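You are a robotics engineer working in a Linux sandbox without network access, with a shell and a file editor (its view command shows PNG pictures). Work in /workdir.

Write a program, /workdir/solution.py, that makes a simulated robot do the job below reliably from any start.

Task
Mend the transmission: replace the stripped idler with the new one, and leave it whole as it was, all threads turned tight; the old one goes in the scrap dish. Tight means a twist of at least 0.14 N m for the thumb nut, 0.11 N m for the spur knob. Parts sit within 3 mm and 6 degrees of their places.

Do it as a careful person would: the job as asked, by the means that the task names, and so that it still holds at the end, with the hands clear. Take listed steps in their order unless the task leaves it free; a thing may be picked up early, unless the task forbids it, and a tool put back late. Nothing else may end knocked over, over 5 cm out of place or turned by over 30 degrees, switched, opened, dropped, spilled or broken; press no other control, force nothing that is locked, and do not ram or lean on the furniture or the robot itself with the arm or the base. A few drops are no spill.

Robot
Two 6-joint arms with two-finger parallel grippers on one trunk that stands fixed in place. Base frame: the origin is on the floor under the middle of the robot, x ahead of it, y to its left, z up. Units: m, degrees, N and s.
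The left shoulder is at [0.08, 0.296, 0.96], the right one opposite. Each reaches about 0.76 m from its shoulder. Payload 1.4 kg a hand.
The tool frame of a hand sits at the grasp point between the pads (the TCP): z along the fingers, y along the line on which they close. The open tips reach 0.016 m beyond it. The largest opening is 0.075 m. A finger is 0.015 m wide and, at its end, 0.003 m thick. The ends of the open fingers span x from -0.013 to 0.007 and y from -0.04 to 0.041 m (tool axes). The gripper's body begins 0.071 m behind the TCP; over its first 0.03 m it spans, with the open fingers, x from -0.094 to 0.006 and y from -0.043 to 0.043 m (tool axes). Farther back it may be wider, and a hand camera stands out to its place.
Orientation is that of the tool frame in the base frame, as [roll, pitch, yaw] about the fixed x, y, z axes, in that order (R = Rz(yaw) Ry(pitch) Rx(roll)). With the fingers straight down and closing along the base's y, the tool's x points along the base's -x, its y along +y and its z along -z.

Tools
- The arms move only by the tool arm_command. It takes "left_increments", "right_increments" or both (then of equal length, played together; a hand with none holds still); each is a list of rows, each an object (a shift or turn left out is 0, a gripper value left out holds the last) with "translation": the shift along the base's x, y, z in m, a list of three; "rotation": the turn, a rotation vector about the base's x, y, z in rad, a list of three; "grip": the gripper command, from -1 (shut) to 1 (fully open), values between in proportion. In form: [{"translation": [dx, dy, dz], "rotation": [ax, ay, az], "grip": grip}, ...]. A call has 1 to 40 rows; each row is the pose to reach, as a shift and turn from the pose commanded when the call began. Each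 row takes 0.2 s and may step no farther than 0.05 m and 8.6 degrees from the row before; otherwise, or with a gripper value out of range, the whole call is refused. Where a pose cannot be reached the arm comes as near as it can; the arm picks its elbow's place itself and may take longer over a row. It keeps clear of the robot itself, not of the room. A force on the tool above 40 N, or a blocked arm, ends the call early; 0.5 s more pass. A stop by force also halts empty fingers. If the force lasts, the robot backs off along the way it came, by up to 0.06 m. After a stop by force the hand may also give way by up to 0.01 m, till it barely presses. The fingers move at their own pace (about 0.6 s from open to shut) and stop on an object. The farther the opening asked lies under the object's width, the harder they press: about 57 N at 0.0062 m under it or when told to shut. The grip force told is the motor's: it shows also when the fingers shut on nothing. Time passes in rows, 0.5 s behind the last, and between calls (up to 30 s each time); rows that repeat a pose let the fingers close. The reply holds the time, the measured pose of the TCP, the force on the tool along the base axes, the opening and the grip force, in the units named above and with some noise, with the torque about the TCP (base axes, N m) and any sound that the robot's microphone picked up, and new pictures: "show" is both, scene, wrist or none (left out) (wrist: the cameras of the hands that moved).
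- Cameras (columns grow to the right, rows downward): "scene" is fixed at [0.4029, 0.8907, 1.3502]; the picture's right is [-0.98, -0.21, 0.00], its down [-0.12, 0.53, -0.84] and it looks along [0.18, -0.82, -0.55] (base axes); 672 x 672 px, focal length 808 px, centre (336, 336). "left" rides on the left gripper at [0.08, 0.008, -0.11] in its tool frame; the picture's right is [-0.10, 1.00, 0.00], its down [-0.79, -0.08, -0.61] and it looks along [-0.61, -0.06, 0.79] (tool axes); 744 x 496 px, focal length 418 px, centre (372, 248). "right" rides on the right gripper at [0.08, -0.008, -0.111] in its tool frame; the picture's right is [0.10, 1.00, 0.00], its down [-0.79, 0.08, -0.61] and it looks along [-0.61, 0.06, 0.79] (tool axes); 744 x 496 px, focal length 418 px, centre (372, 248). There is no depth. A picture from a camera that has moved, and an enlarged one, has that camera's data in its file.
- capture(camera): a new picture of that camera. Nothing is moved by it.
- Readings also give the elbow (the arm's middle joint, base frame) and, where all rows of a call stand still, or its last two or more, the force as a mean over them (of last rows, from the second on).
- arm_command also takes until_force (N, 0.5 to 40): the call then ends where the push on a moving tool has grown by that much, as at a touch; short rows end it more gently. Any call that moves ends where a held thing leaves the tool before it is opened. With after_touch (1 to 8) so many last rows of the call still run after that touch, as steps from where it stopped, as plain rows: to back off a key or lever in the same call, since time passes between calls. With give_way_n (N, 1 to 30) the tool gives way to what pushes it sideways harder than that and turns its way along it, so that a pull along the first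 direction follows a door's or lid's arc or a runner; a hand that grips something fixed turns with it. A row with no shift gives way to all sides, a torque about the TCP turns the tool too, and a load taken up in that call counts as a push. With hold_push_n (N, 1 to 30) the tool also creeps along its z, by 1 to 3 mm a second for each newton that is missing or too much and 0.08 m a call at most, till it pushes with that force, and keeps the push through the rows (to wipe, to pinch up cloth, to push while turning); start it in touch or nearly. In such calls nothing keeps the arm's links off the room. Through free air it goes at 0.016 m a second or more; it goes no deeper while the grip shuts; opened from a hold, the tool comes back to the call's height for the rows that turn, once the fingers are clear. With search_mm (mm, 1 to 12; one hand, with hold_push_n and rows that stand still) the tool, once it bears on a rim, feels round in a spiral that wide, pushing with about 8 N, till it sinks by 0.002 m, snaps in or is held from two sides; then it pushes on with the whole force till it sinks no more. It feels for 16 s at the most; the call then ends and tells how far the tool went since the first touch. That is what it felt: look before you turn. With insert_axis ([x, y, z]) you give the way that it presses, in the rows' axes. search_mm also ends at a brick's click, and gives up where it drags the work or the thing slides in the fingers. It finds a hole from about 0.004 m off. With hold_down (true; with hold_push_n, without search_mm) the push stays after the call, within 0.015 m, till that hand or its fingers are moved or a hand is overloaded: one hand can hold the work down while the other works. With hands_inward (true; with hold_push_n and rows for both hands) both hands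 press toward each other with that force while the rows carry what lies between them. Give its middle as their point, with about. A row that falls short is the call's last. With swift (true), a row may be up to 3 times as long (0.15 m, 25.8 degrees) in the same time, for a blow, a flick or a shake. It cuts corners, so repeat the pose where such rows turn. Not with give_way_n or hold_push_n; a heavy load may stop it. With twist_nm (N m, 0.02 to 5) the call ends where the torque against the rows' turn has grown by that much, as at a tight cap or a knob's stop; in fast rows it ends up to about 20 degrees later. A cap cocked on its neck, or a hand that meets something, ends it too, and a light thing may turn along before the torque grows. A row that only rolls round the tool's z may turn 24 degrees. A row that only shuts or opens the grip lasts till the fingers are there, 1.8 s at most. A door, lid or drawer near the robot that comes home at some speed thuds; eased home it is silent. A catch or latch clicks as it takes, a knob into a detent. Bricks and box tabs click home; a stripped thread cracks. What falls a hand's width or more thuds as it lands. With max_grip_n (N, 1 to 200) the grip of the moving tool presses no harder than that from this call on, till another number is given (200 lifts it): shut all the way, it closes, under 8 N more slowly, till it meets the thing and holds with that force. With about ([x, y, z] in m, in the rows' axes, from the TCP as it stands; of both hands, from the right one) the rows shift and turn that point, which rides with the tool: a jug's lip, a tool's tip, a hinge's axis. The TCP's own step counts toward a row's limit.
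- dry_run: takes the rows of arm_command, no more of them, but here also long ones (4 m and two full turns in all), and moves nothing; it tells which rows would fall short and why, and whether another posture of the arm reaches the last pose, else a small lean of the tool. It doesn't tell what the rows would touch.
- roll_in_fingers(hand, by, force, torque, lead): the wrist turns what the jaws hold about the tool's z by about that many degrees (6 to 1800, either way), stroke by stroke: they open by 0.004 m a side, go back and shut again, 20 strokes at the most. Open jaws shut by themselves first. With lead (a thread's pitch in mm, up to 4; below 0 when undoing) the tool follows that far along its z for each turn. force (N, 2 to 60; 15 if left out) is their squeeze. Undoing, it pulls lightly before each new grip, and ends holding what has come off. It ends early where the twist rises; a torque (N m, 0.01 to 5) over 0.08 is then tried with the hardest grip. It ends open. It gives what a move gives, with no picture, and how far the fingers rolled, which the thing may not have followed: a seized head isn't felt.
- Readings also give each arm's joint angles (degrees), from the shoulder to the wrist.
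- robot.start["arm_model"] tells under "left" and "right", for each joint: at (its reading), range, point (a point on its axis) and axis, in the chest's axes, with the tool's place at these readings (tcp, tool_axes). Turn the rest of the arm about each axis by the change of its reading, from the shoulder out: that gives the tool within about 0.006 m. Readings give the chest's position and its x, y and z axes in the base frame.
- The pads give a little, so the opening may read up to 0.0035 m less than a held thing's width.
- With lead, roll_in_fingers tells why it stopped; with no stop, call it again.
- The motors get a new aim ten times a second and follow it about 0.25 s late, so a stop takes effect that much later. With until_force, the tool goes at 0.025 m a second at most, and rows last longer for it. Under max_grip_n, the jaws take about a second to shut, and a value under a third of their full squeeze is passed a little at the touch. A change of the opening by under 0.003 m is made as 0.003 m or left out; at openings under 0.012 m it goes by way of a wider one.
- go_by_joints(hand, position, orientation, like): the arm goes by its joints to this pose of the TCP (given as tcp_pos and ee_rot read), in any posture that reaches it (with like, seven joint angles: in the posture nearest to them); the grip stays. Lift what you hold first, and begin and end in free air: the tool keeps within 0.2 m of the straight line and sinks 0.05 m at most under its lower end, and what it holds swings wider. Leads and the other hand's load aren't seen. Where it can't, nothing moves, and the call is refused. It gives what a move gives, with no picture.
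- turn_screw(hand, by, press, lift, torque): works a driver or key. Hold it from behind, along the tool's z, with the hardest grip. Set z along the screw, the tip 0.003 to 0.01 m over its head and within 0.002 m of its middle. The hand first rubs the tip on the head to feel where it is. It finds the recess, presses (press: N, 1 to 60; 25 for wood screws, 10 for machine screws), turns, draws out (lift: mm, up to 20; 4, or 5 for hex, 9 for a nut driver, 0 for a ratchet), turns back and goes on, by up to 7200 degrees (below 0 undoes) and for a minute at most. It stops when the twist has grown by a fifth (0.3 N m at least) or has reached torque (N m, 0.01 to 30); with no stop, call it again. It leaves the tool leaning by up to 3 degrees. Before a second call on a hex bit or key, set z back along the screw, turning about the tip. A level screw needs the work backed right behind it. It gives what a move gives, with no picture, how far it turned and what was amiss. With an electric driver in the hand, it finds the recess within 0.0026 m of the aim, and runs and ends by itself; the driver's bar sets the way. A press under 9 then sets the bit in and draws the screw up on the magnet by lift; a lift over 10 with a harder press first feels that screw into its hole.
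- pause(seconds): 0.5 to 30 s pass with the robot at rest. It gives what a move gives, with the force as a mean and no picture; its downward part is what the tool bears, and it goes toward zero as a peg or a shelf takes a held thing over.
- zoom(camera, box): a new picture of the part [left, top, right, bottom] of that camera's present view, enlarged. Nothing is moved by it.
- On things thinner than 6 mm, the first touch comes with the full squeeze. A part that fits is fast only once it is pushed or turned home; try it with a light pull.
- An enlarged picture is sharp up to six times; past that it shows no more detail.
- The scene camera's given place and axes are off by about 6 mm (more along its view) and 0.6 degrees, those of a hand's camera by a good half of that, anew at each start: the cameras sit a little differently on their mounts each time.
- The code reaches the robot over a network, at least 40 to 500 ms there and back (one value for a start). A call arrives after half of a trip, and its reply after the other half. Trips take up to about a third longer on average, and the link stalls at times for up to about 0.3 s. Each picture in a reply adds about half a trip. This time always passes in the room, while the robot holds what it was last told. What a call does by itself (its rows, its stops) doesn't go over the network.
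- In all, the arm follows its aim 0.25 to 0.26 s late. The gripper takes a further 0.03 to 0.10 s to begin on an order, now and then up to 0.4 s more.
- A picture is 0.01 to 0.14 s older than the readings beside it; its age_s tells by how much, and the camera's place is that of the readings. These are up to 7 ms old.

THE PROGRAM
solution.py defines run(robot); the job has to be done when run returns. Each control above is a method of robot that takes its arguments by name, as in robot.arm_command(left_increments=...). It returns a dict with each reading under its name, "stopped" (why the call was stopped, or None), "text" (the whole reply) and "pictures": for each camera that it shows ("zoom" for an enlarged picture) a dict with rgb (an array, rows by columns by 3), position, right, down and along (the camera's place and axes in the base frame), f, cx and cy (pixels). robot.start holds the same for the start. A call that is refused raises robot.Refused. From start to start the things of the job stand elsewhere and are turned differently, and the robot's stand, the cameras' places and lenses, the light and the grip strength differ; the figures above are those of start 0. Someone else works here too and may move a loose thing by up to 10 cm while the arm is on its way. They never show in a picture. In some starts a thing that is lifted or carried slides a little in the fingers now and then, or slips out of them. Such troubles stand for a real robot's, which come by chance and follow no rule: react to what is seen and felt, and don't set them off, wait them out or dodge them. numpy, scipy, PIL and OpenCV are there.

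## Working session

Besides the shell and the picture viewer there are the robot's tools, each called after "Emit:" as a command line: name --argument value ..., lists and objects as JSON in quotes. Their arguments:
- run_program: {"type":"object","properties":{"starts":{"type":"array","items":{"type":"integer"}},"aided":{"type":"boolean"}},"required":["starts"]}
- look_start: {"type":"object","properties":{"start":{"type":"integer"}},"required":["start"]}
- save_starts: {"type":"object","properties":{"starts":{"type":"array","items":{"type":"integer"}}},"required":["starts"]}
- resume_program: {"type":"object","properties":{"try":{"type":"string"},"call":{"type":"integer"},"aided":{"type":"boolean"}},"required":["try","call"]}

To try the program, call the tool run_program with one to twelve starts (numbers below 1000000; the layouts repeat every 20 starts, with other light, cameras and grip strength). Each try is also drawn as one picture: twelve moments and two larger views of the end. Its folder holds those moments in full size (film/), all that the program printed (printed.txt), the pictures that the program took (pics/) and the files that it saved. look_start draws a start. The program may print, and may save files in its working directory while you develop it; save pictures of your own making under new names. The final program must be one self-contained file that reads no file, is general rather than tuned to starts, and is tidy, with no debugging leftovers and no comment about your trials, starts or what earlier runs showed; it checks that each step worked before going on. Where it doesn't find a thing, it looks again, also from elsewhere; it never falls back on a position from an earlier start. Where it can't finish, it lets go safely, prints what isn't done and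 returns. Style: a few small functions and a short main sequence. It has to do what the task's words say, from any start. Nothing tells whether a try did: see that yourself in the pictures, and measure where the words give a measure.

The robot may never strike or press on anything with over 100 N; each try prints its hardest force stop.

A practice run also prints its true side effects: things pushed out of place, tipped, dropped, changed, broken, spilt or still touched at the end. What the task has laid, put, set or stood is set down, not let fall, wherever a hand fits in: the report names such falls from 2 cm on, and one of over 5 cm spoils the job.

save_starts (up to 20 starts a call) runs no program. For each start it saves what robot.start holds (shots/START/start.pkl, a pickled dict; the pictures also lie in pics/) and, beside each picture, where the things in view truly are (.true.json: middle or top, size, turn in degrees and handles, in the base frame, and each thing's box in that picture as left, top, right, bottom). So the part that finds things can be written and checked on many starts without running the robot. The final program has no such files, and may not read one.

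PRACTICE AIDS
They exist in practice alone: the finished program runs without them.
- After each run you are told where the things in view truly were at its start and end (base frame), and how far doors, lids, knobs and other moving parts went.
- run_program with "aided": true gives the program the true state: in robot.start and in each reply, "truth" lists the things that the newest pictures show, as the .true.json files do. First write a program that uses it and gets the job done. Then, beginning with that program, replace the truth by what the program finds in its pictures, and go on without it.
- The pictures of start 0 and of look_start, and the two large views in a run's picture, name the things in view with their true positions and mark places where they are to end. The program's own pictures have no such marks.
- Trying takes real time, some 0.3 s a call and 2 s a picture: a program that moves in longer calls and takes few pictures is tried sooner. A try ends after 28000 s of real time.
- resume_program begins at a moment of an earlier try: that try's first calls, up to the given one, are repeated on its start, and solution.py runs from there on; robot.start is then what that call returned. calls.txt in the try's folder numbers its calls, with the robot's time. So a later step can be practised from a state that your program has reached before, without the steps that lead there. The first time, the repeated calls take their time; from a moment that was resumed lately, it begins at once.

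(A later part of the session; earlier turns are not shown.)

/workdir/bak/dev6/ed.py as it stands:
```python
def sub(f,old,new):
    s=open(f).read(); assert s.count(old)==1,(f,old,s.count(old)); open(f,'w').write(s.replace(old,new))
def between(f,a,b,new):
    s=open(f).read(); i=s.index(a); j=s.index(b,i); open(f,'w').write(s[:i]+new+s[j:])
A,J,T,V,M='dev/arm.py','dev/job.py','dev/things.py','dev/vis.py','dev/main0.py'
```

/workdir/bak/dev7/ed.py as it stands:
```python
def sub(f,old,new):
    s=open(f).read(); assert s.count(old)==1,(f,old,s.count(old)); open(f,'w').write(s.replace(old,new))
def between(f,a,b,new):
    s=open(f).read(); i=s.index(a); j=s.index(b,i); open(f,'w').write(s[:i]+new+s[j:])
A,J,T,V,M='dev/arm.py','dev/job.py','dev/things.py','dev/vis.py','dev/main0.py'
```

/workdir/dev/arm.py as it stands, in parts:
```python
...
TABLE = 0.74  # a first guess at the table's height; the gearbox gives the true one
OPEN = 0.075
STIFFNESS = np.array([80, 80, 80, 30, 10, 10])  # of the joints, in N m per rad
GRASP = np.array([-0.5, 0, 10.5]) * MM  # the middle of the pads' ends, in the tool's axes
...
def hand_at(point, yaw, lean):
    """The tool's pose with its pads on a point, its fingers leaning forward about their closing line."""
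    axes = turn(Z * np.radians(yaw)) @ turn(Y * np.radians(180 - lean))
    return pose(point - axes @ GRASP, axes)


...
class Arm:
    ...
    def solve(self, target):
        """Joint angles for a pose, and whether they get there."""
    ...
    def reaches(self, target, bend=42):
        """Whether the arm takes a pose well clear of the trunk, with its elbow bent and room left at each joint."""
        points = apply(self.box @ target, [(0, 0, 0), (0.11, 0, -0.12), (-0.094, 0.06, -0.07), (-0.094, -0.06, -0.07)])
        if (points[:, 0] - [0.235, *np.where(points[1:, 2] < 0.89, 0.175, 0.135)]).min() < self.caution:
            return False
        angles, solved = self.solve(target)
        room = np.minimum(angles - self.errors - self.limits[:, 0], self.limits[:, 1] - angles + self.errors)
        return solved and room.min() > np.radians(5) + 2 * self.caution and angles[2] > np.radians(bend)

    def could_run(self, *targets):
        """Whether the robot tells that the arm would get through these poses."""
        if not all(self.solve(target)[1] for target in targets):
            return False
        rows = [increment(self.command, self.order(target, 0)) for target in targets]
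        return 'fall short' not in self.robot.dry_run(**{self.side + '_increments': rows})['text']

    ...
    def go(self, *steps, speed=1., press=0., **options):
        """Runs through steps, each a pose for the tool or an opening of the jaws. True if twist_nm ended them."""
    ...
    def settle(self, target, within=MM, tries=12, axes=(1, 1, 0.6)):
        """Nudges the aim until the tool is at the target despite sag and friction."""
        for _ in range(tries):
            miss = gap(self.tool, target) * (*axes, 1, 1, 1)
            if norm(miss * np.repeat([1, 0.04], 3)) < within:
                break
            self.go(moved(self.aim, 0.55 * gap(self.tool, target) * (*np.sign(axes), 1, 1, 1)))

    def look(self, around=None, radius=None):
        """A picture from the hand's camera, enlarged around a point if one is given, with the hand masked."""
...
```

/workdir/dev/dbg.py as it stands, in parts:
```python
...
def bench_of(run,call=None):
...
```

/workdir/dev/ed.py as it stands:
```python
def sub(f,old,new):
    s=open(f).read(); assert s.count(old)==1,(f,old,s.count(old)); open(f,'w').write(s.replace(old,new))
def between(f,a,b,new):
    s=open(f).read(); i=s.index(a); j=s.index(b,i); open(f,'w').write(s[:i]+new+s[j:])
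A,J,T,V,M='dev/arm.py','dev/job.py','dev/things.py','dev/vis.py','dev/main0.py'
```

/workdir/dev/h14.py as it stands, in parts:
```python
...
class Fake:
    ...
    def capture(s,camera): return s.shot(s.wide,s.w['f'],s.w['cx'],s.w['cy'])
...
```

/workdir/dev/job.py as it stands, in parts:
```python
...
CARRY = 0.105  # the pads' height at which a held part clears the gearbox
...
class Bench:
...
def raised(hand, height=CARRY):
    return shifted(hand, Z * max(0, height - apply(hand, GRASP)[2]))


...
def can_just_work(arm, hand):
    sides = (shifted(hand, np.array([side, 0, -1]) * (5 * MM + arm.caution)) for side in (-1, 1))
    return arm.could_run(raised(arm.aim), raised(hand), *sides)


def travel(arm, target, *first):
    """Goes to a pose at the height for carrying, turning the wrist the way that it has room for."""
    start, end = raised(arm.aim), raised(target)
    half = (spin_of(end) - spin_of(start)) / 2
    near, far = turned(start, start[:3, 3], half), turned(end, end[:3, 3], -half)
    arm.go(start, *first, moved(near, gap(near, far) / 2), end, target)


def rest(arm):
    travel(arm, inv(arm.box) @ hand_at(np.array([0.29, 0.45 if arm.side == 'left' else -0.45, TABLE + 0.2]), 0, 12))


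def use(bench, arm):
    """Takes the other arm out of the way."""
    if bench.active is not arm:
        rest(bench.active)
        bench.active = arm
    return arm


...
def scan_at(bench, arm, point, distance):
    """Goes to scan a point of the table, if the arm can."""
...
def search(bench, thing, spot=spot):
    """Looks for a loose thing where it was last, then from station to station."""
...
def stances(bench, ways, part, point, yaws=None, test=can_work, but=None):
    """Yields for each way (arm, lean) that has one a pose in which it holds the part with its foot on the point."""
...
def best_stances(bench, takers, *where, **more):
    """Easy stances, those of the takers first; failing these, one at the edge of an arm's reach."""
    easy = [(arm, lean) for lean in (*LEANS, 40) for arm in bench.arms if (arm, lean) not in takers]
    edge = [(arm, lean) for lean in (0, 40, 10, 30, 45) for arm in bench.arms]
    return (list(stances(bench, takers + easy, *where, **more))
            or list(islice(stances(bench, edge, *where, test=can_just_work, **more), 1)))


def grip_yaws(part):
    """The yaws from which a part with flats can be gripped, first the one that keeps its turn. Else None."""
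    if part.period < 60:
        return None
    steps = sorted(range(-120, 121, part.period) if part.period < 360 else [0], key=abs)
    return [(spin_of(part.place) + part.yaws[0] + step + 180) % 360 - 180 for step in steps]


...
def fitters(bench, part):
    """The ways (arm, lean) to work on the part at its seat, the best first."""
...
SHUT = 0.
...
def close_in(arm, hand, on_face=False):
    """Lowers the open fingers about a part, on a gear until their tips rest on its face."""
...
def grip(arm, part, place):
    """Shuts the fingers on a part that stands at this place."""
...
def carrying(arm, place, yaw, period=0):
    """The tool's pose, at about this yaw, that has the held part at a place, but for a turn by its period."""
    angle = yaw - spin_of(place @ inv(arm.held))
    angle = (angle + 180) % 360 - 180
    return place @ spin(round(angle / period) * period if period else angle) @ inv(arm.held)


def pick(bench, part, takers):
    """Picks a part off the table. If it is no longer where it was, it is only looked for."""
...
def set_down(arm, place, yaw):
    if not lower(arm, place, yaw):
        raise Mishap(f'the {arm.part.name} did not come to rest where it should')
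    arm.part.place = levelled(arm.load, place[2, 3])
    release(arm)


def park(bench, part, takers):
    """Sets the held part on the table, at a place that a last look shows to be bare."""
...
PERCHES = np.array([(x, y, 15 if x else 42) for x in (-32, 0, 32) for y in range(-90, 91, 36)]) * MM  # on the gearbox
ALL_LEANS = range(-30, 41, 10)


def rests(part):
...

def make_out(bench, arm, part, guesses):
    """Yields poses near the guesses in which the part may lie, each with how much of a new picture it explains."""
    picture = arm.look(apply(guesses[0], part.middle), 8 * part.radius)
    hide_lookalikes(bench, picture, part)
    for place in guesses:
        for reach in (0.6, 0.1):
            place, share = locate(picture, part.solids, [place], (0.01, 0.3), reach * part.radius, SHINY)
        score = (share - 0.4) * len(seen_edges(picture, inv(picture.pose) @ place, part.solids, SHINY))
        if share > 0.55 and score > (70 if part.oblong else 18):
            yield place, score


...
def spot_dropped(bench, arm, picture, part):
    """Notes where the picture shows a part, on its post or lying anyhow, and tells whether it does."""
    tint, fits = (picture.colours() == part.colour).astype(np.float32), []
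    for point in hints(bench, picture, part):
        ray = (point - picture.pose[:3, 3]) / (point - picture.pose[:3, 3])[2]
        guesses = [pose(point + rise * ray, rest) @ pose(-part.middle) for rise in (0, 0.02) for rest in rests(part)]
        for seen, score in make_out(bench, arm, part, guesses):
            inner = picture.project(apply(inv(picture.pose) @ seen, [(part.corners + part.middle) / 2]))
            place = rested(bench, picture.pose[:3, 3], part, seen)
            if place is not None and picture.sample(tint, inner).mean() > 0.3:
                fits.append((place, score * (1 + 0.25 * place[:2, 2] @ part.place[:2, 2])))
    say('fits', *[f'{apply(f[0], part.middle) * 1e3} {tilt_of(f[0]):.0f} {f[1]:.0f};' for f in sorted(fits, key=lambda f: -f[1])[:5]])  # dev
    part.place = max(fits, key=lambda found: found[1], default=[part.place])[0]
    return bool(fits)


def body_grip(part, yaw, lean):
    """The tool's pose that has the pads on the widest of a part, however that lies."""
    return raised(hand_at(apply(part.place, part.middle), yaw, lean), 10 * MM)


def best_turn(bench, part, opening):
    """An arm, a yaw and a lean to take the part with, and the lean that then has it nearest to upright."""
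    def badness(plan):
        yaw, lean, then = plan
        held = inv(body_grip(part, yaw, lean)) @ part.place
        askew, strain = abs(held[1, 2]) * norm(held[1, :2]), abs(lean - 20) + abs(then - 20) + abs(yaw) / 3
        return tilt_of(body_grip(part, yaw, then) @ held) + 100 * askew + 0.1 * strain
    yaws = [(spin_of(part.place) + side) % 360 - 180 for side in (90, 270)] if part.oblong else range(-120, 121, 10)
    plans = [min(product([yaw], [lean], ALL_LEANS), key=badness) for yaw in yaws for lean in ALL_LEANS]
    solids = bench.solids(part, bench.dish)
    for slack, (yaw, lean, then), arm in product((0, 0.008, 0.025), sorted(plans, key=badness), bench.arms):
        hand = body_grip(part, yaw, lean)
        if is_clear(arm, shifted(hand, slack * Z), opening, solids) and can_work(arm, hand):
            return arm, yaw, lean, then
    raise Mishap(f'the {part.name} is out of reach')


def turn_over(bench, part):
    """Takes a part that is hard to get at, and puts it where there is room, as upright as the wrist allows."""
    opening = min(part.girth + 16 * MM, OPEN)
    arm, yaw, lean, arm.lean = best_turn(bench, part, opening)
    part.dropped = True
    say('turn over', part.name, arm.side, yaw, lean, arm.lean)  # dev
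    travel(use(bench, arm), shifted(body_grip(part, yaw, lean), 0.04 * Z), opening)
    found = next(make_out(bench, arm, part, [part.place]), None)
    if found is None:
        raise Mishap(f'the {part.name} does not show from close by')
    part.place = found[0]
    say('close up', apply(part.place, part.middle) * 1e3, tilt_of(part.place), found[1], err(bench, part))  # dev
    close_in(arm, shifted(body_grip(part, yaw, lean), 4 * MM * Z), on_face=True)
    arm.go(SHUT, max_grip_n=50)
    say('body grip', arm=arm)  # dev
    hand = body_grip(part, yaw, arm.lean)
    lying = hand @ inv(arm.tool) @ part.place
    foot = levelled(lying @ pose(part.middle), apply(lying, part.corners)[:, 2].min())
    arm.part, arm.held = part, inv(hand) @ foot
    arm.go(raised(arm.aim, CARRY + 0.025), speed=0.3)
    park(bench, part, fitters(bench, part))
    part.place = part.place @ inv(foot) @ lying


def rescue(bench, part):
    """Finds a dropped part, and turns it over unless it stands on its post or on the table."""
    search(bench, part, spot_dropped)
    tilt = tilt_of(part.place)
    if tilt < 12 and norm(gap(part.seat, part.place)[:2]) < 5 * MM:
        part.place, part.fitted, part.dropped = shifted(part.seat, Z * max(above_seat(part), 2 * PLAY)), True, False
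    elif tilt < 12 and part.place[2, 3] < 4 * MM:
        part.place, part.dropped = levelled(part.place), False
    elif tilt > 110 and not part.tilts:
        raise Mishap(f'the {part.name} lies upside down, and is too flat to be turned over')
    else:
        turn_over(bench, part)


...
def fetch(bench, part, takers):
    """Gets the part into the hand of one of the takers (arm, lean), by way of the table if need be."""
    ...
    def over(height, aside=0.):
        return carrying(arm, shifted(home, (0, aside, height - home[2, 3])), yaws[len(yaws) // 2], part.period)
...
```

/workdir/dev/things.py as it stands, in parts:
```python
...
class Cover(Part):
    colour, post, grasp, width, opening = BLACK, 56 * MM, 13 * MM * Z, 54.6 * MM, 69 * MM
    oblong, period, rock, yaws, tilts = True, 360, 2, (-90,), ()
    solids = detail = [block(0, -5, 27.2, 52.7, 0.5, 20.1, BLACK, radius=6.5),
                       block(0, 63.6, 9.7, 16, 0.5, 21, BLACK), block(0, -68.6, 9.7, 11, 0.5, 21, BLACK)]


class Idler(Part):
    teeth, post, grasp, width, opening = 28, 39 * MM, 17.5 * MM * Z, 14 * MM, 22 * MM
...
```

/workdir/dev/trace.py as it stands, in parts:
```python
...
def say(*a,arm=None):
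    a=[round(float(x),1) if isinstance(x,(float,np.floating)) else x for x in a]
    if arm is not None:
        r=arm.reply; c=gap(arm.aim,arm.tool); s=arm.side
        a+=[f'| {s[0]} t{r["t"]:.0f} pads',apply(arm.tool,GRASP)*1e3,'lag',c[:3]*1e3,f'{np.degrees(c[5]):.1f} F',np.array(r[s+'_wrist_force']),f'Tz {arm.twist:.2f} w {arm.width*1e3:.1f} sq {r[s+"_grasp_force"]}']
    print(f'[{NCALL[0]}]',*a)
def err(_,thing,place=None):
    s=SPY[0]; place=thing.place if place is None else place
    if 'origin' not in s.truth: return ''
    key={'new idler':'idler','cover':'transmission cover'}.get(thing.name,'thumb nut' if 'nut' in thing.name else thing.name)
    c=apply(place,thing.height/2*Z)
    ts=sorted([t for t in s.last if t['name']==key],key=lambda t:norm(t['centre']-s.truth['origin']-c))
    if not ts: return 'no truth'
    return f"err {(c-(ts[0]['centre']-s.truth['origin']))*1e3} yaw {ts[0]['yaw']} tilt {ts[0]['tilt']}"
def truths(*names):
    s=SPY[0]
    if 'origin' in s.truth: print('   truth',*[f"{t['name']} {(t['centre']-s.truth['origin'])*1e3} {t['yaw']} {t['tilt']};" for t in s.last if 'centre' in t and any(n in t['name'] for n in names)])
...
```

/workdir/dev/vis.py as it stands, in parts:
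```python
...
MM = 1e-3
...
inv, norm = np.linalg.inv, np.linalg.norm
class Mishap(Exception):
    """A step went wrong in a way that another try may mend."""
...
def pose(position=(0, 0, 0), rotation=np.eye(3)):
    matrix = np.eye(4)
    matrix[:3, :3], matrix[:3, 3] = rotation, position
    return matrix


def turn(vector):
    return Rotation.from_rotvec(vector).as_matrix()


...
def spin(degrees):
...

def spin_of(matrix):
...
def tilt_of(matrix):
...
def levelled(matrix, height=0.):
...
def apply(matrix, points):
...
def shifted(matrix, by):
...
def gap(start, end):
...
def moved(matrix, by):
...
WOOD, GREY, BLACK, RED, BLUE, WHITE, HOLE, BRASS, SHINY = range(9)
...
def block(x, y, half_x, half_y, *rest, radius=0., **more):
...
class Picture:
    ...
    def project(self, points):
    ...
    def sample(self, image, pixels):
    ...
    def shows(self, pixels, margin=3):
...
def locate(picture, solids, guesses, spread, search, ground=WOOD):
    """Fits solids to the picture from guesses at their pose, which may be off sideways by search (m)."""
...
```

```bash
cd /workdir; cat > /tmp/e.py <<'E'
import sys; sys.path.insert(0,'dev')
from ed import *
sub(A,"""STIFFNESS =""","""TRUNK = 0.175  # how far ahead the trunk stands out above the table, with a margin
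STIFFNESS =""")
sub(A,"0.89, 0.175, 0.135)","0.89, TRUNK, 0.135)")
sub(J,"""    sides = (shifted(hand, np.array([side, 0, -1]) * (5 * MM + arm.caution)) for side in (-1, 1))
    return arm.could_run(raised(arm.aim), raised(hand), *sides)
""","""    \"\"\"Whether the robot itself finds a pose in reach, with some play, and the camera is ahead of the trunk there.\"\"\"
    sides = (shifted(hand, np.array([side, 0, -1]) * (5 * MM + arm.caution)) for side in (-1, 1))
    return (arm.box @ hand @ arm.lens)[0, 3] > TRUNK and arm.could_run(raised(arm.aim), raised(hand), *sides)
""")
sub(J,"for lean in (0, 40, 10, 30, 45) for arm","for lean in (0, -15, -30, 40, 10, 30, 45) for arm")
sub(J,"""        if share > 0.55 and score > (70 if part.oblong else 18):
            yield place, score
""","""        if share > 0.55 and score > least:
            yield place, score
""")
sub(J,"def make_out(bench, arm, part, guesses):","def make_out(bench, arm, part, guesses, least=18):")
sub(J,"in make_out(bench, arm, part, guesses):","in make_out(bench, arm, part, guesses, 70 if part.oblong else 18):")
sub(J,"""        return tilt_of(body_grip(part, yaw, then) @ held) + 100 * askew + 0.1 * strain
""","""        return abs(tilt_of(body_grip(part, yaw, then) @ held) - 180 * is_capsized(part)) + 100 * askew + 0.1 * strain
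""")
sub(J,"""and the lean that then has it nearest to upright.""","""and the lean that then has it nearest to upright or level.""")
sub(J,"""def body_grip(part, yaw, lean):""","""def is_capsized(part):
    \"\"\"Whether a part that is too flat to be turned by way of its side lies upside down.\"\"\"
    return tilt_of(part.place) > 90 and not part.tilts


def shows_hollow(arm, cover):
    \"\"\"Whether the cover is darker inside its rim than on its ears, as it is when it lies upside down.\"\"\"
    picture = arm.look(apply(cover.place, cover.middle), cover.radius)
    inside, ears = (picture.project(apply(inv(picture.pose) @ cover.place, points)) for points in cover.samples)
    inside, ears = (np.median(picture.sample(picture.features[..., 0], at[None, picture.shows(at)])) for at in (inside, ears))
    say('hollow', 100 * inside / ears)  # dev
    return inside < 0.92 * ears


def body_grip(part, yaw, lean):""")
between(J,"def turn_over(","def rescue(",'''def cradle(arm, part, held):
    """Notes a part that sits anyhow in the fingers as held by what it would stand on. Gives its pose on that foot."""
    hand = hand_at(np.zeros(3), 0, arm.lean)
    lying = hand @ held
    foot = levelled(lying @ pose(part.middle), apply(lying, part.corners)[:, 2].min())
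    arm.part, arm.held = part, inv(hand) @ foot
    return inv(foot) @ lying


def facing(bench, arm):
    """A frame at the meeting point that is to the arm like a table set on edge."""
    return inv(bench.left.box) @ pose(MEETING, turn(X * np.pi / (2 if arm is bench.right else -2)))


def take_across(bench, taker, part, place):
    """Grips a part that the other hand holds out at about this place, beside that hand's fingers. Gives its place."""
    def hand(height):
        point = apply(inv(frame) @ place, part.grasp) + (-0.033 * part.oblong, 0, height)
        return frame @ hand_at(point, 0 if part.oblong else 90 * np.sign(frame[1, 2]), taker.lean)
    frame, taker.lean = facing(bench, taker), 20
    taker.go(hand(0.1), hand(0.06))
    seen, share = locate(taker.look(), part.solids, [place], (6 * MM, 0.06), 0.02, SHINY)
    say('across', share, gap(place, seen) * [1e3, 1e3, 1e3, 57.3, 57.3, 57.3], err(bench, part, seen))  # dev
    if share > 0.55:
        place = seen
    taker.go(hand(0.03))
    taker.settle(hand(0.03), 2 * MM)
    taker.go(shifted(taker.aim, -0.031 * frame[:3, 2]), speed=0.2)
    grip(taker, part, place)
    return place


def hand_over(bench, giver, held):
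    """Has the other hand take the held part from its far side, which turns it over. Gives its pose on its foot."""
    part, taker = giver.part, bench.arms[giver is bench.left]
    ready = {arm: hand_at(apply(facing(bench, arm), 0.14 * Z), 0, 20) for arm in bench.arms}
    travel(giver, ready[giver])
    try:
        travel(taker, ready[taker], OPEN if part.oblong else part.opening)
        giver.go(*(facing(bench, giver) @ hand_at(height * Z, 0, giver.lean) for height in (0.05, 0)))
        place = take_across(bench, taker, part, giver.tool @ held)
        giver.part, bench.active = None, taker
        return cradle(taker, part, inv(taker.tool) @ place)
    finally:
        empty, full = (taker, giver) if giver.part else (giver, taker)
        empty.part = None
        empty.go(OPEN, shifted(empty.aim, 0.07 * facing(bench, empty)[:3, 2]), ready[empty], speed=0.6)
        rest(empty)
        full.go(shifted(full.aim, 0.05 * facing(bench, full)[:3, 2]), ready[full], speed=0.6)


def turn_over(bench, part):
    """Takes a part that is hard to get at, and puts it where there is room, as upright as the hands can get it."""
    opening = min(part.girth + 16 * MM, OPEN)
    arm, yaw, lean, arm.lean = best_turn(bench, part, opening)
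    part.dropped = True
    say('turn over', part.name, arm.side, yaw, lean, arm.lean)  # dev
    travel(use(bench, arm), shifted(body_grip(part, yaw, lean), 0.04 * Z), opening)
    found = next(make_out(bench, arm, part, [part.place]), None)
    if found is None:
        raise Mishap(f'the {part.name} does not show from close by')
    part.place = found[0]
    say('close up', apply(part.place, part.middle) * 1e3, tilt_of(part.place), found[1], err(bench, part))  # dev
    close_in(arm, shifted(body_grip(part, yaw, lean), 4 * MM * Z), on_face=True)
    arm.go(SHUT, max_grip_n=50)
    say('body grip', arm=arm)  # dev
    held = inv(arm.tool) @ part.place
    lying = cradle(arm, part, held)
    arm.go(raised(arm.aim, CARRY + 0.025), speed=0.3)
    if is_capsized(part):
        lying = hand_over(bench, arm, held)
    park(bench, part, fitters(bench, part))
    part.place = part.place @ lying


''')
sub(J,"""    search(bench, part, spot_dropped)
    tilt = tilt_of(part.place)
""","""    search(bench, part, spot_dropped)
    if part.oblong and shows_hollow(bench.active, part):
        part.place = part.place @ pose(part.middle, turn(Y * np.pi)) @ pose(-part.middle)
    tilt = tilt_of(part.place)
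""")
sub(J,"""    elif tilt > 110 and not part.tilts:
        raise Mishap(f'the {part.name} lies upside down, and is too flat to be turned over')
""","")
sub(J,"""ALL_LEANS = range(-30, 41, 10)
""","""ALL_LEANS = range(-30, 41, 10)
MEETING = np.array([0.38, 0, TABLE + 0.26])  # where a part passes from hand to hand, in the base frame
""")
sub(T,"""block(0, -68.6, 9.7, 11, 0.5, 21, BLACK)]
""","""block(0, -68.6, 9.7, 11, 0.5, 21, BLACK)]
    samples = (np.array([(x, y, 20) for x in (-20, 20) for y in range(-45, 36, 4)]) * MM,
               np.array([(x, y, 21) for x in (-5, 0, 5) for y in (52, 56, 60, 64, -61, -64)]) * MM)
""")
E
python3 /tmp/e.py && cat > dev/x16.py <<'E'

DATA = []
def views(bench, part, label):
    for arm in bench.arms:
        for off in ((0, 0, 0), (0.05, 0.07, 0), (0.03, -0.08, 0)):
            p = scan_at(bench, arm, part.place[:3, 3] * (1, 1, 0) + off, 0.33)
            if p is None: continue
            place, share = locate(p, part.solids, [levelled(part.place)], (0.01, 0.3), 0.03, SHINY)
            z = arm.look(apply(place, part.middle), part.radius)
            DATA.append((label, arm.side, share, place, *[dict(png=cv2.imencode('.png', q.rgb[..., ::-1])[1], free=cv2.imencode('.png', q.free)[1], cam=(q.f, q.centre, q.pose)) for q in (p, z)]))
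    pickle.dump(DATA, open('data.pkl', 'wb'))

def flip(bench, part):
    if part.oblong: views(bench, part, 'up')
    arm = fetch(bench, part, fitters(bench, part))
    held = arm.held
    if not part.oblong:
        part.width, width = 44.5 * MM, part.width; part.opening, opening = 60 * MM, part.opening; part.grasp, grasp = 2 * MM * Z, part.grasp
    part.dropped = True
    lying = hand_over(bench, arm, held)
    if not part.oblong: part.width, part.opening, part.grasp = width, opening, grasp
    park(bench, part, fitters(bench, part))
    part.place = part.place @ lying
    bench.active.robot.capture(camera='scene'); truths(part.name[-3:])
    if part.oblong: views(bench, part, 'down')

def restore(bench, part):
    fetch(bench, part, fitters(bench, part)); park(bench, part, fitters(bench, part))
    bench.active.robot.capture(camera='scene'); truths(part.name[-3:])

def nearby(bench, part, x, y):
    point = apply(inv(bench.left.box), (x, y, TABLE)) * (1, 1, 0)
    choices = best_stances(bench, [], part, point, grip_yaws(part) if False else None)
    if not choices: return say('MISHAP? no stance to lay', x, y)
    arm, lean, hand = choices[0]
    say('lay with', arm.side, lean, spin_of(hand))
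    part.place, home = part.place, part.place
    ch = list(stances(bench, [(arm, lean)], part, part.place[:3, 3]))
    if not ch: return say('MISHAP? no stance to fetch', x, y)
    pick(bench, part, [(arm, lean)])
    assert arm.part is part and arm.lean == lean
    travel(arm, shifted(carrying(arm, pose(point), spin_of(hand)), 0.06 * Z))
    set_down(arm, pose(point), spin_of(hand))
    rest(arm); arm.robot.capture(camera='scene'); truths(part.name[-3:])
    part.place = home

def plan(bench, _plan=plan):
    p = _plan(bench); cover, nut = bench.parts[4], bench.parts[2]
    rng = np.random.default_rng(int(bench.left.f * 100))
    return p[:9] + [('flip', flip, cover), ('restore', restore, cover), ('near', nearby, nut, rng.uniform(0.195, 0.225), rng.uniform(0.0, 0.33)), ('restore', restore, nut)]
def attempt(bench, step, *things, tries=3, _attempt=attempt):
    return _attempt(bench, step, *things, tries=min(3, tries))
E
python3 mk.py main.py,x16.py 047_start128 292; df -h /workdir | tail -1
```

```text
('step 9', 292, 9)
/dev/vda        252G   17G   65G  21% /
```

Emit:
resume_program --try "047_start128" --call 292 --aided true

```text
start 128: the program ran to its end; ended at 1350 s after 186 calls; force stops 0; side effects: none; picture: runs/050_start128/film.png
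truly, at the start (base frame, m): idler middle [0.283, 0.011, 0.749], turned 175.0 degrees; transmission cover middle [0.41, 0.202, 0.775], turned -90.0 degrees; spur gear middle [0.41, 0.232, 0.796], turned -90.0 degrees; thumb nut middle [0.41, 0.272, 0.793], turned -90.0 degrees; thumb nut middle [0.41, 0.132, 0.793], turned -90.0 degrees; spur knob middle [0.41, 0.232, 0.81], turned -90.0 degrees; gear scrap top [0.4, 0.007, 0.744], turned -24.0 degrees; scrap dish middle [0.4, 0.007, 0.752], turned -24.0 degrees; leaflet middle [0.627, 0.219, 0.873], turned -85.0 degrees
truly, at the end (base frame, m): top gear middle [0.41, 0.232, 0.78], turned -90.0 degrees; output gear middle [0.41, 0.173, 0.771], turned -90.0 degrees; idler middle [0.283, 0.011, 0.749], turned 175.0 degrees; transmission cover middle [0.534, -0.315, 0.75], turned 0.0 degrees; spur gear middle [0.305, 0.19, 0.747], turned -60.0 degrees; thumb nut middle [0.321, 0.298, 0.747], turned -7.0 degrees; thumb nut middle [0.26, 0.255, 0.747], turned 165.0 degrees; spur knob middle [0.306, 0.254, 0.747], turned -165.0 degrees; stripped idler middle [0.41, 0.209, 0.771], turned -90.0 degrees; gear scrap top [0.4, 0.007, 0.744], turned -24.0 degrees; leaflet middle [0.627, 0.219, 0.873], turned -85.0 degrees
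[341] MISHAP no room was found for the cover 
[376] MISHAP no room was found for the cover 
[411] MISHAP no room was found for the cover 
FAILED at step 9
[435] MISHAP no room was found for the cover 
[459] MISHAP no room was found for the cover
```

```bash
cd /workdir; d=$(ls -d runs/050*); grep -v "^\[[0-9]*\] #" $d/log.txt | cut -c1-230
```

```text
[292] == step 9
[301] pick cover left 20 30.2
[303] seen cover [ 2.5 -1.2  0.9 -0.1  0.3 -0.2] err [0.7 0.1 1.4] yaw 30.0 tilt 0
[308] grip cover | l t678 pads [-103.6  259.6   13. ] lag [-0.4  0.5  1. ] 0.1 F [ 0.2 -1.   1.2] Tz 0.02 w 54.4 sq 51.8
[309] == holding cover
[314] across 0.7 [-3.1  2.4 -5.   0.3  0.7  2.5] err [-1.6  2.4 -0.9] yaw -1.0 tilt 89
[318] grip cover | r t697 pads [ -79.7 -200.   258.1] lag [-1.1 -0.3  1.3] 0.2 F [-0.8 -0.9  0.8] Tz 0.00 w 54.8 sq 51.5
Trouble: no room was found for the cover
[341] MISHAP no room was found for the cover | r t736 pads [  69.1 -513.5  169.6] lag [-2.  -0.6  0.1] 0.2 F [-4.1 -0.4 -3.1] Tz 0.05 w 54.4 sq 50.2
   truth top gear [ 0. 30. 40.] -90.0 0; output gear [  0. -29.  31.] -90.0 0; idler [-127. -191.    9.] 175.0 0; transmission cover [  99. -518.  168.] -1.0 169; spur gear [-105.  -12.    7.] -60.0 0; thumb nut [-89.  96.   7.] -
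[345] == recovered
Trouble: no room was found for the cover
[376] MISHAP no room was found for the cover | r t885 pads [  69.9 -513.2  169.8] lag [-1.7 -0.4  0.2] 0.0 F [-2.2  0.7 -0.9] Tz 0.04 w 54.2 sq 50.1
   truth top gear [ 0. 30. 40.] -90.0 0; output gear [  0. -29.  31.] -90.0 0; idler [-127. -191.    9.] 175.0 0; transmission cover [ 100. -516.  167.] -1.0 167; spur gear [-105.  -12.    7.] -60.0 0; thumb nut [-89.  96.   7.] -
[380] == recovered
Trouble: no room was found for the cover
[411] MISHAP no room was found for the cover | r t1049 pads [  71.  -512.7  169.4] lag [-0.7  0.2 -0.1] 0.0 F [-3.3 -0.8 -3.2] Tz 0.04 w 54.2 sq 50.0
   truth top gear [ 0. 30. 40.] -90.0 0; output gear [  0. -29.  31.] -90.0 0; idler [-127. -191.    9.] 175.0 0; transmission cover [ 101. -515.  166.] -1.0 167; spur gear [-105.  -12.    7.] -60.0 0; thumb nut [-89.  96.   7.] -
Not done: flip, restore, near, restore
FAILED at step 9
Trouble: no room was found for the cover
[435] MISHAP no room was found for the cover | r t1182 pads [  70.8 -513.8  169.1] lag [-0.8 -0.8 -0.5] 0.1 F [-2.1  0.  -1.5] Tz 0.01 w 54.2 sq 50.0
   truth top gear [ 0. 30. 40.] -90.0 0; output gear [  0. -29.  31.] -90.0 0; idler [-127. -191.    9.] 175.0 0; transmission cover [ 101. -516.  165.] -1.0 167; spur gear [-105.  -12.    7.] -60.0 0; thumb nut [-89.  96.   7.] -
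[439] == recovered
Trouble: no room was found for the cover
[459] MISHAP no room was found for the cover | r t1327 pads [  68.7 -516.1  169.5] lag [-3.  -3.2 -0. ] -0.2 F [-7.8  0.7 -3.3] Tz -0.06 w 54.2 sq 50.0
   truth top gear [ 0. 30. 40.] -90.0 0; output gear [  0. -29.  31.] -90.0 0; idler [-127. -191.    9.] 175.0 0; transmission cover [  99. -517.  164.] -1.0 164; spur gear [-105.  -12.    7.] -60.0 0; thumb nut [-89.  96.   7.] -
[475] down cover [ 132.6 -519.1    3.3] [12.8 11.8 10.7  9.4  8.   6.8  5.2  4.6  3.5  2.2  1.   0.8  0.4] | r t1344 pads [  93.7 -516.7    9.8] lag [25.9 -0.3  9.8] -0.0 F [ 2.8 -0.4  1. ] Tz 0.04 w 54.2 sq 50.1
```

```bash
cd /workdir; cat > /tmp/e.py <<'E'
import sys; sys.path.insert(0,'dev')
from ed import *
between(J,"def facing(","def turn_over(",'''def drawn_back(hand, by=0.07):
    return hand @ pose(-by * Z)


def pass_on(giver, taker, hand, place):
    """Has the taker grip, with its tool at about this pose, what the giver holds out. Gives its pose in the hand."""
    part = giver.part
    taker.go(drawn_back(hand))
    seen, share = locate(taker.look(), part.solids, [place], (6 * MM, 0.06), 0.02, SHINY)
    say('across', share, gap(place, seen) * [1e3, 1e3, 1e3, 57.3, 57.3, 57.3], err(giver, part, seen))  # dev
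    if share > 0.55:
        hand, place = shifted(hand, apply(seen, part.middle) - apply(place, part.middle)), seen
    taker.go(drawn_back(hand, 0.04))
    taker.settle(drawn_back(hand, 0.04), 2 * MM)
    taker.go(drawn_back(taker.aim, -0.04), speed=0.2)
    grip(taker, part, place)
    giver.part, held = None, taker.held
    cradle(taker, part, held)
    taker.look()  # dev
    giver.go(OPEN, drawn_back(giver.aim), speed=0.4)
    return held


def roll_over(bench, arm, held):
    """Has the other hand take the cover by its end, roll it half round and give it back. Gives its pose in the hand."""
    cover, (helper, side) = arm.part, (bench.right, 1) if arm is bench.left else (bench.left, -1)
    frame = inv(arm.box) @ pose(MEETING) @ spin(-125 * side) @ pose(rotation=turn(side * X * np.pi / 2))
    ready = {one: inv(arm.box) @ hand_at(MEETING + (-0.05, 0.2 * way, 0), -30 * way, 20)
             for one, way in zip(bench.arms, (1, -1))}
    offer, rolls = frame @ hand_at(np.zeros(3), 0, arm.lean), [spin(side * angle) for angle in range(0, 181, 30)]
    end = frame @ hand_at(apply(inv(frame) @ offer @ held, cover.middle) + 0.031 * X, 180, 90)
    travel(arm, ready[arm])
    try:
        travel(helper, ready[helper], OPEN)
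        arm.go(offer)
        held = pass_on(arm, helper, end, arm.tool @ held)
        helper.go(*(end @ roll for roll in rolls))
        place, arm.lean = helper.tool @ held, 20
        return pass_on(helper, arm, frame @ hand_at(apply(inv(frame) @ place, cover.grasp), 0, arm.lean), place)
    finally:
        if not (arm.part and helper.part):
            ...
        bench.active, empty = (helper, arm) if helper.part else (arm, helper)
        empty.go(OPEN, drawn_back(empty.aim, 0.03), ready[empty], speed=0.6)
        rest(empty)
        bench.active.go(ready[bench.active], speed=0.6)


'''.replace("""        if not (arm.part and helper.part):
            ...
""",""))
sub(J,"""    held = inv(arm.tool) @ part.place
    lying = cradle(arm, part, held)
""","""    held = inv(arm.tool) @ part.place
    lying = cradle(arm, part, held)
""")
sub(J,"lying = hand_over(bench, arm, held)","lying = cradle(arm, part, roll_over(bench, arm, held))")
sub(J,"MEETING = np.array([0.38, 0, TABLE + 0.26])","MEETING = np.array([0.43, 0, TABLE + 0.26])")
sub(J,"""        part.place, part.dropped = levelled(part.place), False
""","""        part.place, part.dropped = levelled(part.place), False
    elif tilt > 110 and isinstance(part, Spur):
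        raise Mishap(f'the {part.name} lies upside down, and is too flat to be turned over')
""")
sub(J,'''    """Whether a part that is too flat to be turned by way of its side lies upside down."""
    return tilt_of(part.place) > 90 and not part.tilts
''','''    return isinstance(part, Cover) and tilt_of(part.place) > 90
''')
E
python3 /tmp/e.py; cat > dev/u3.py <<'E'
from dbg import *
b=bench_of('047_start128',490)
for arm,helper,side in ((b.left,b.right,1),(b.right,b.left,-1)):
    frame = inv(arm.box) @ pose(MEETING) @ spin(-125 * side) @ pose(rotation=turn(side * X * np.pi / 2))
    ready = {one: inv(arm.box) @ hand_at(MEETING + (-0.05, 0.2 * way, 0), -30 * way, 20) for one, way in zip(b.arms, (1, -1))}
    def show(n,a,h):
        ang,s=a.solve(h); print(n,a.side,s,np.degrees(ang).round(),apply(a.box@h,np.zeros(3)),apply(a.box@h@a.lens,np.zeros(3)))
    def path(a,h0,h1):
        r=[a.solve(moved(h0,gap(h0,h1)*t)) for t in np.linspace(0,1,15)]
        A=np.array([x[0] for x in r]); print('   path',all(x[1] for x in r),np.degrees(np.minimum(A-a.limits[:,0],a.limits[:,1]-A).min(0)).round(),np.degrees(abs(np.diff(A,axis=0)).max()).round())
    for lean in (-30,20,40):
        o=frame@hand_at(np.zeros(3),0,lean); show(f'offer{lean}',arm,o); show('  back',arm,drawn_back(o)); path(arm,ready[arm],o)
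    path(arm,drawn_back(frame@hand_at(np.zeros(3),0,20),0.1),ready[arm])
    end=frame@hand_at(0.031*X,180,90)
    for r in (0,90,180): show(f'roll{r}',helper,end@spin(side*r)); show('  back',helper,drawn_back(end@spin(side*r),0.1)); path(helper,drawn_back(end@spin(side*r),0.1),ready[helper])
E
cd dev; python3 u3.py
```

```text
offer-30 left True [ 60.  28. 126. -64. 145. -90.] [0.42 0.   1.  ] [0.32 0.09 1.01]
  back left True [ 70.  22. 135. -68. 155. -90.] [0.35 0.01 1.  ] [0.25 0.1  1.01]
   path True [113.  89.  49.  24.  31.  28.] 16.0
offer20 left True [ 38.  15. 147. -72.  73. -90.] [0.42 0.01 1.  ] [0.43 0.14 1.01]
  back left True [ 32.   4. 162. -76.  68. -90.] [0.38 0.07 1.  ] [0.39 0.2  1.01]
   path True [132.  75.  26.  16.  71.  28.] 12.0
offer40 left True [ 26.  18. 142. -70.  41. -90.] [0.43 0.01 1.  ] [0.48 0.14 1.01]
  back left True [ 15.  12. 152. -74.  30. -90.] [0.41 0.08 1.  ] [0.46 0.2  1.01]
   path True [141.  72.  27.  18.  39.  28.] 11.0
   path True [137.  60.   7.  12.  62.  28.] 13.0
roll0 right True [ 37.   6. 158. -74.  74. -90.] [ 0.39 -0.05  1.  ] [ 0.39 -0.18  1.01]
  back right False [ 26. -19. 175. -69.  63. -90.] [ 0.33 -0.13  1.  ] [ 0.33 -0.26  1.01]
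   path False [137.  47.   0.  19.  61.  28.] 17.0
roll90 right True [ 27.  -2. 151. -58.  64.  -0.] [ 0.39 -0.05  1.  ] [ 0.33 -0.14  0.92]
  back right True [ 13. -27. 167. -50.  50.  -0.] [ 0.33 -0.13  1.  ] [ 0.27 -0.22  0.92]
   path True [157.  54.   8.  25.  48. 104.] 15.0
roll180 right True [ 19.  13. 149. -72.  56.  90.] [ 0.39 -0.05  1.  ] [ 0.26 -0.09  0.99]
  back right True [  4.  -1. 167. -75.  41.  90.] [ 0.33 -0.13  1.  ] [ 0.2  -0.17  0.99]
   path True [147.  72.   8.  13.  32.  28.] 21.0
offer-30 right True [ 60.  28. 126. -64. 145. -90.] [ 0.42 -0.    1.  ] [ 0.31 -0.09  1.01]
  back right True [ 70.  22. 135. -68. 155. -90.] [ 0.35 -0.01  1.  ] [ 0.24 -0.1   1.01]
   path True [113.  89.  49.  24.  31.  28.] 16.0
offer20 right True [ 38.  15. 147. -72.  73. -90.] [ 0.42 -0.01  1.  ] [ 0.43 -0.15  1.01]
  back right True [ 33.   4. 162. -76.  68. -90.] [ 0.38 -0.07  1.  ] [ 0.39 -0.2   1.01]
   path True [132.  75.  26.  16.  71.  28.] 12.0
offer40 right True [ 26.  18. 142. -70.  41. -90.] [ 0.43 -0.01  1.  ] [ 0.48 -0.14  1.01]
  back right True [ 15.  12. 152. -74.  30. -90.] [ 0.41 -0.08  1.  ] [ 0.46 -0.21  1.01]
   path True [141.  72.  27.  18.  39.  28.] 11.0
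   path True [137.  60.   7.  12.  62.  28.] 13.0
roll0 left True [ 34.  11. 154. -75.  71. -90.] [0.42 0.05 1.  ] [0.41 0.18 1.01]
  back left True [ 23.  -8. 174. -76.  60. -90.] [0.36 0.13 1.  ] [0.35 0.26 1.01]
   path True [141.  55.   1.  12.  58.  28.] 15.0
roll90 left True [ 25.   3. 147. -60.  62.   0.] [0.42 0.05 1.  ] [0.36 0.14 0.92]
  back left True [ 12. -18. 164. -56.  49.  -0.] [0.36 0.13 1.  ] [0.3  0.22 0.92]
   path True [159.  61.  11.  26.  47. 103.] 15.0
roll180 left True [ 18.  18. 144. -72.  55.  90.] [0.42 0.05 1.  ] [0.29 0.09 0.99]
  back left True [  3.   5. 162. -77.  41.  90.] [0.36 0.13 1.  ] [0.23 0.17 0.99]
   path True [147.  79.  13.  11.  32.  28.] 20.0
```

```bash
cd /workdir; sed -i 's/MEETING = np.array(\[0.43, 0, TABLE + 0.26\])/MEETING = np.array([0.5, 0, TABLE + 0.25])/; s/MEETING + (-0.05, 0.2 \* way, 0)/MEETING + (-0.1, 0.2 * way, 0)/' dev/job.py dev/u3.py; (cd dev; python3 u3.py | grep -v "^offer\|^roll" | cut -c1-80); python3 - <<'E'
import sys; sys.path.insert(0,'dev')
from ed import *
between('dev/x16.py',"def flip(","def restore(",'''def flip(bench, part):
    views(bench, part, 'up')
    arm = fetch(bench, part, fitters(bench, part))
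    part.dropped = True
    lying = cradle(arm, part, roll_over(bench, arm, arm.held))
    park(bench, part, fitters(bench, part))
    part.place = part.place @ lying
    bench.active.robot.capture(camera='scene'); truths(part.name[-3:])
    views(bench, part, 'down')

''')
E
python3 mk.py main.py,x16.py 047_start128 292
```

```text
  back left True [ 59.  29. 128. -67. 144. -90.] [0.42 0.01 0.99] [0.32 0.1  1. 
   path True [121.  83.  58.  27.  39.  28.] 14.0
  back left True [ 25.  17. 149. -76.  60. -90.] [0.45 0.07 0.99] [0.46 0.2  1. 
   path True [139.  84.  37.  19.  64.  28.] 11.0
  back left True [ 12.  24. 136. -70.  27. -90.] [0.48 0.08 0.99] [0.53 0.2  1. 
   path True [146.  82.  37.  22.  35.  28.] 11.0
   path True [144.  73.  19.  10.  55.  28.] 12.0
  back right True [ 17.   5. 165. -80.  54. -90.] [ 0.4  -0.13  0.99] [ 0.4  -0.
   path True [145.  63.  10.   8.  52.  28.] 13.0
  back right True [  9.  -4. 155. -62.  46.  -0.] [ 0.4  -0.13  0.99] [ 0.34 -0.
   path True [157.  71.  20.  26.  44. 103.] 15.0
  back right True [  2.  15. 151. -76.  40.  90.] [ 0.4  -0.13  0.99] [ 0.27 -0.
   path True [147.  86.  24.  12.  32.  28.] 19.0
  back right True [ 59.  29. 128. -67. 144. -90.] [ 0.42 -0.01  0.99] [ 0.31 -0.
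   path True [121.  83.  58.  27.  39.  28.] 14.0
  back right True [ 25.  17. 149. -76.  60. -90.] [ 0.45 -0.07  0.99] [ 0.46 -0.
   path True [139.  84.  37.  19.  64.  28.] 11.0
  back right True [ 12.  24. 136. -70.  27. -90.] [ 0.48 -0.08  0.99] [ 0.53 -0.
   path True [146.  82.  37.  22.  35.  28.] 11.0
   path True [144.  73.  19.  10.  55.  28.] 12.0
  back left True [ 16.  10. 160. -81.  53. -90.] [0.43 0.13 0.99] [0.42 0.26 1. 
   path True [148.  69.  14.   7.  51.  28.] 12.0
  back left True [  8.   3. 151. -63.  45.   0.] [0.43 0.13 0.99] [0.37 0.22 0.9
   path True [156.  77.  24.  25.  43. 102.] 14.0
  back left True [  2.  19. 146. -75.  39.  90.] [0.43 0.13 0.99] [0.3  0.17 0.9
   path True [147.  92.  29.  13.  32.  28.] 19.0
('step 9', 292, 9)
```

Emit:
resume_program --try "047_start128" --call 292 --aided true

```text
start 128: the program ran to its end; ended at 1202 s after 362 calls; force stops 0; side effects: none; picture: runs/051_start128/film.png
truly, at the start (base frame, m): idler middle [0.283, 0.011, 0.749], turned 175.0 degrees; transmission cover middle [0.41, 0.202, 0.775], turned -90.0 degrees; spur gear middle [0.41, 0.232, 0.796], turned -90.0 degrees; thumb nut middle [0.41, 0.272, 0.793], turned -90.0 degrees; thumb nut middle [0.41, 0.132, 0.793], turned -90.0 degrees; spur knob middle [0.41, 0.232, 0.81], turned -90.0 degrees; gear scrap top [0.4, 0.007, 0.744], turned -24.0 degrees; scrap dish middle [0.4, 0.007, 0.752], turned -24.0 degrees; leaflet middle [0.627, 0.219, 0.873], turned -85.0 degrees
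truly, at the end (base frame, m): top gear middle [0.41, 0.232, 0.78], turned -90.0 degrees; output gear middle [0.41, 0.173, 0.771], turned -90.0 degrees; idler middle [0.283, 0.011, 0.749], turned 175.0 degrees; transmission cover middle [0.271, -0.108, 0.75], turned -45.0 degrees; spur gear middle [0.305, 0.19, 0.747], turned -60.0 degrees; thumb nut middle [0.26, 0.255, 0.747], turned 165.0 degrees; spur knob middle [0.306, 0.254, 0.747], turned -165.0 degrees; stripped idler middle [0.41, 0.209, 0.771], turned -90.0 degrees; gear scrap top [0.4, 0.007, 0.744], turned -24.0 degrees; leaflet middle [0.627, 0.219, 0.873], turned -85.0 degrees
[469] MISHAP no room was found for the cover 
[497] MISHAP no room was found for the cover 
[580] MISHAP the left thumb nut was not found 
[612] MISHAP the left thumb nut does not show from close by 
[648] MISHAP the left thumb nut does not show from close by 
FAILED at step 12
```

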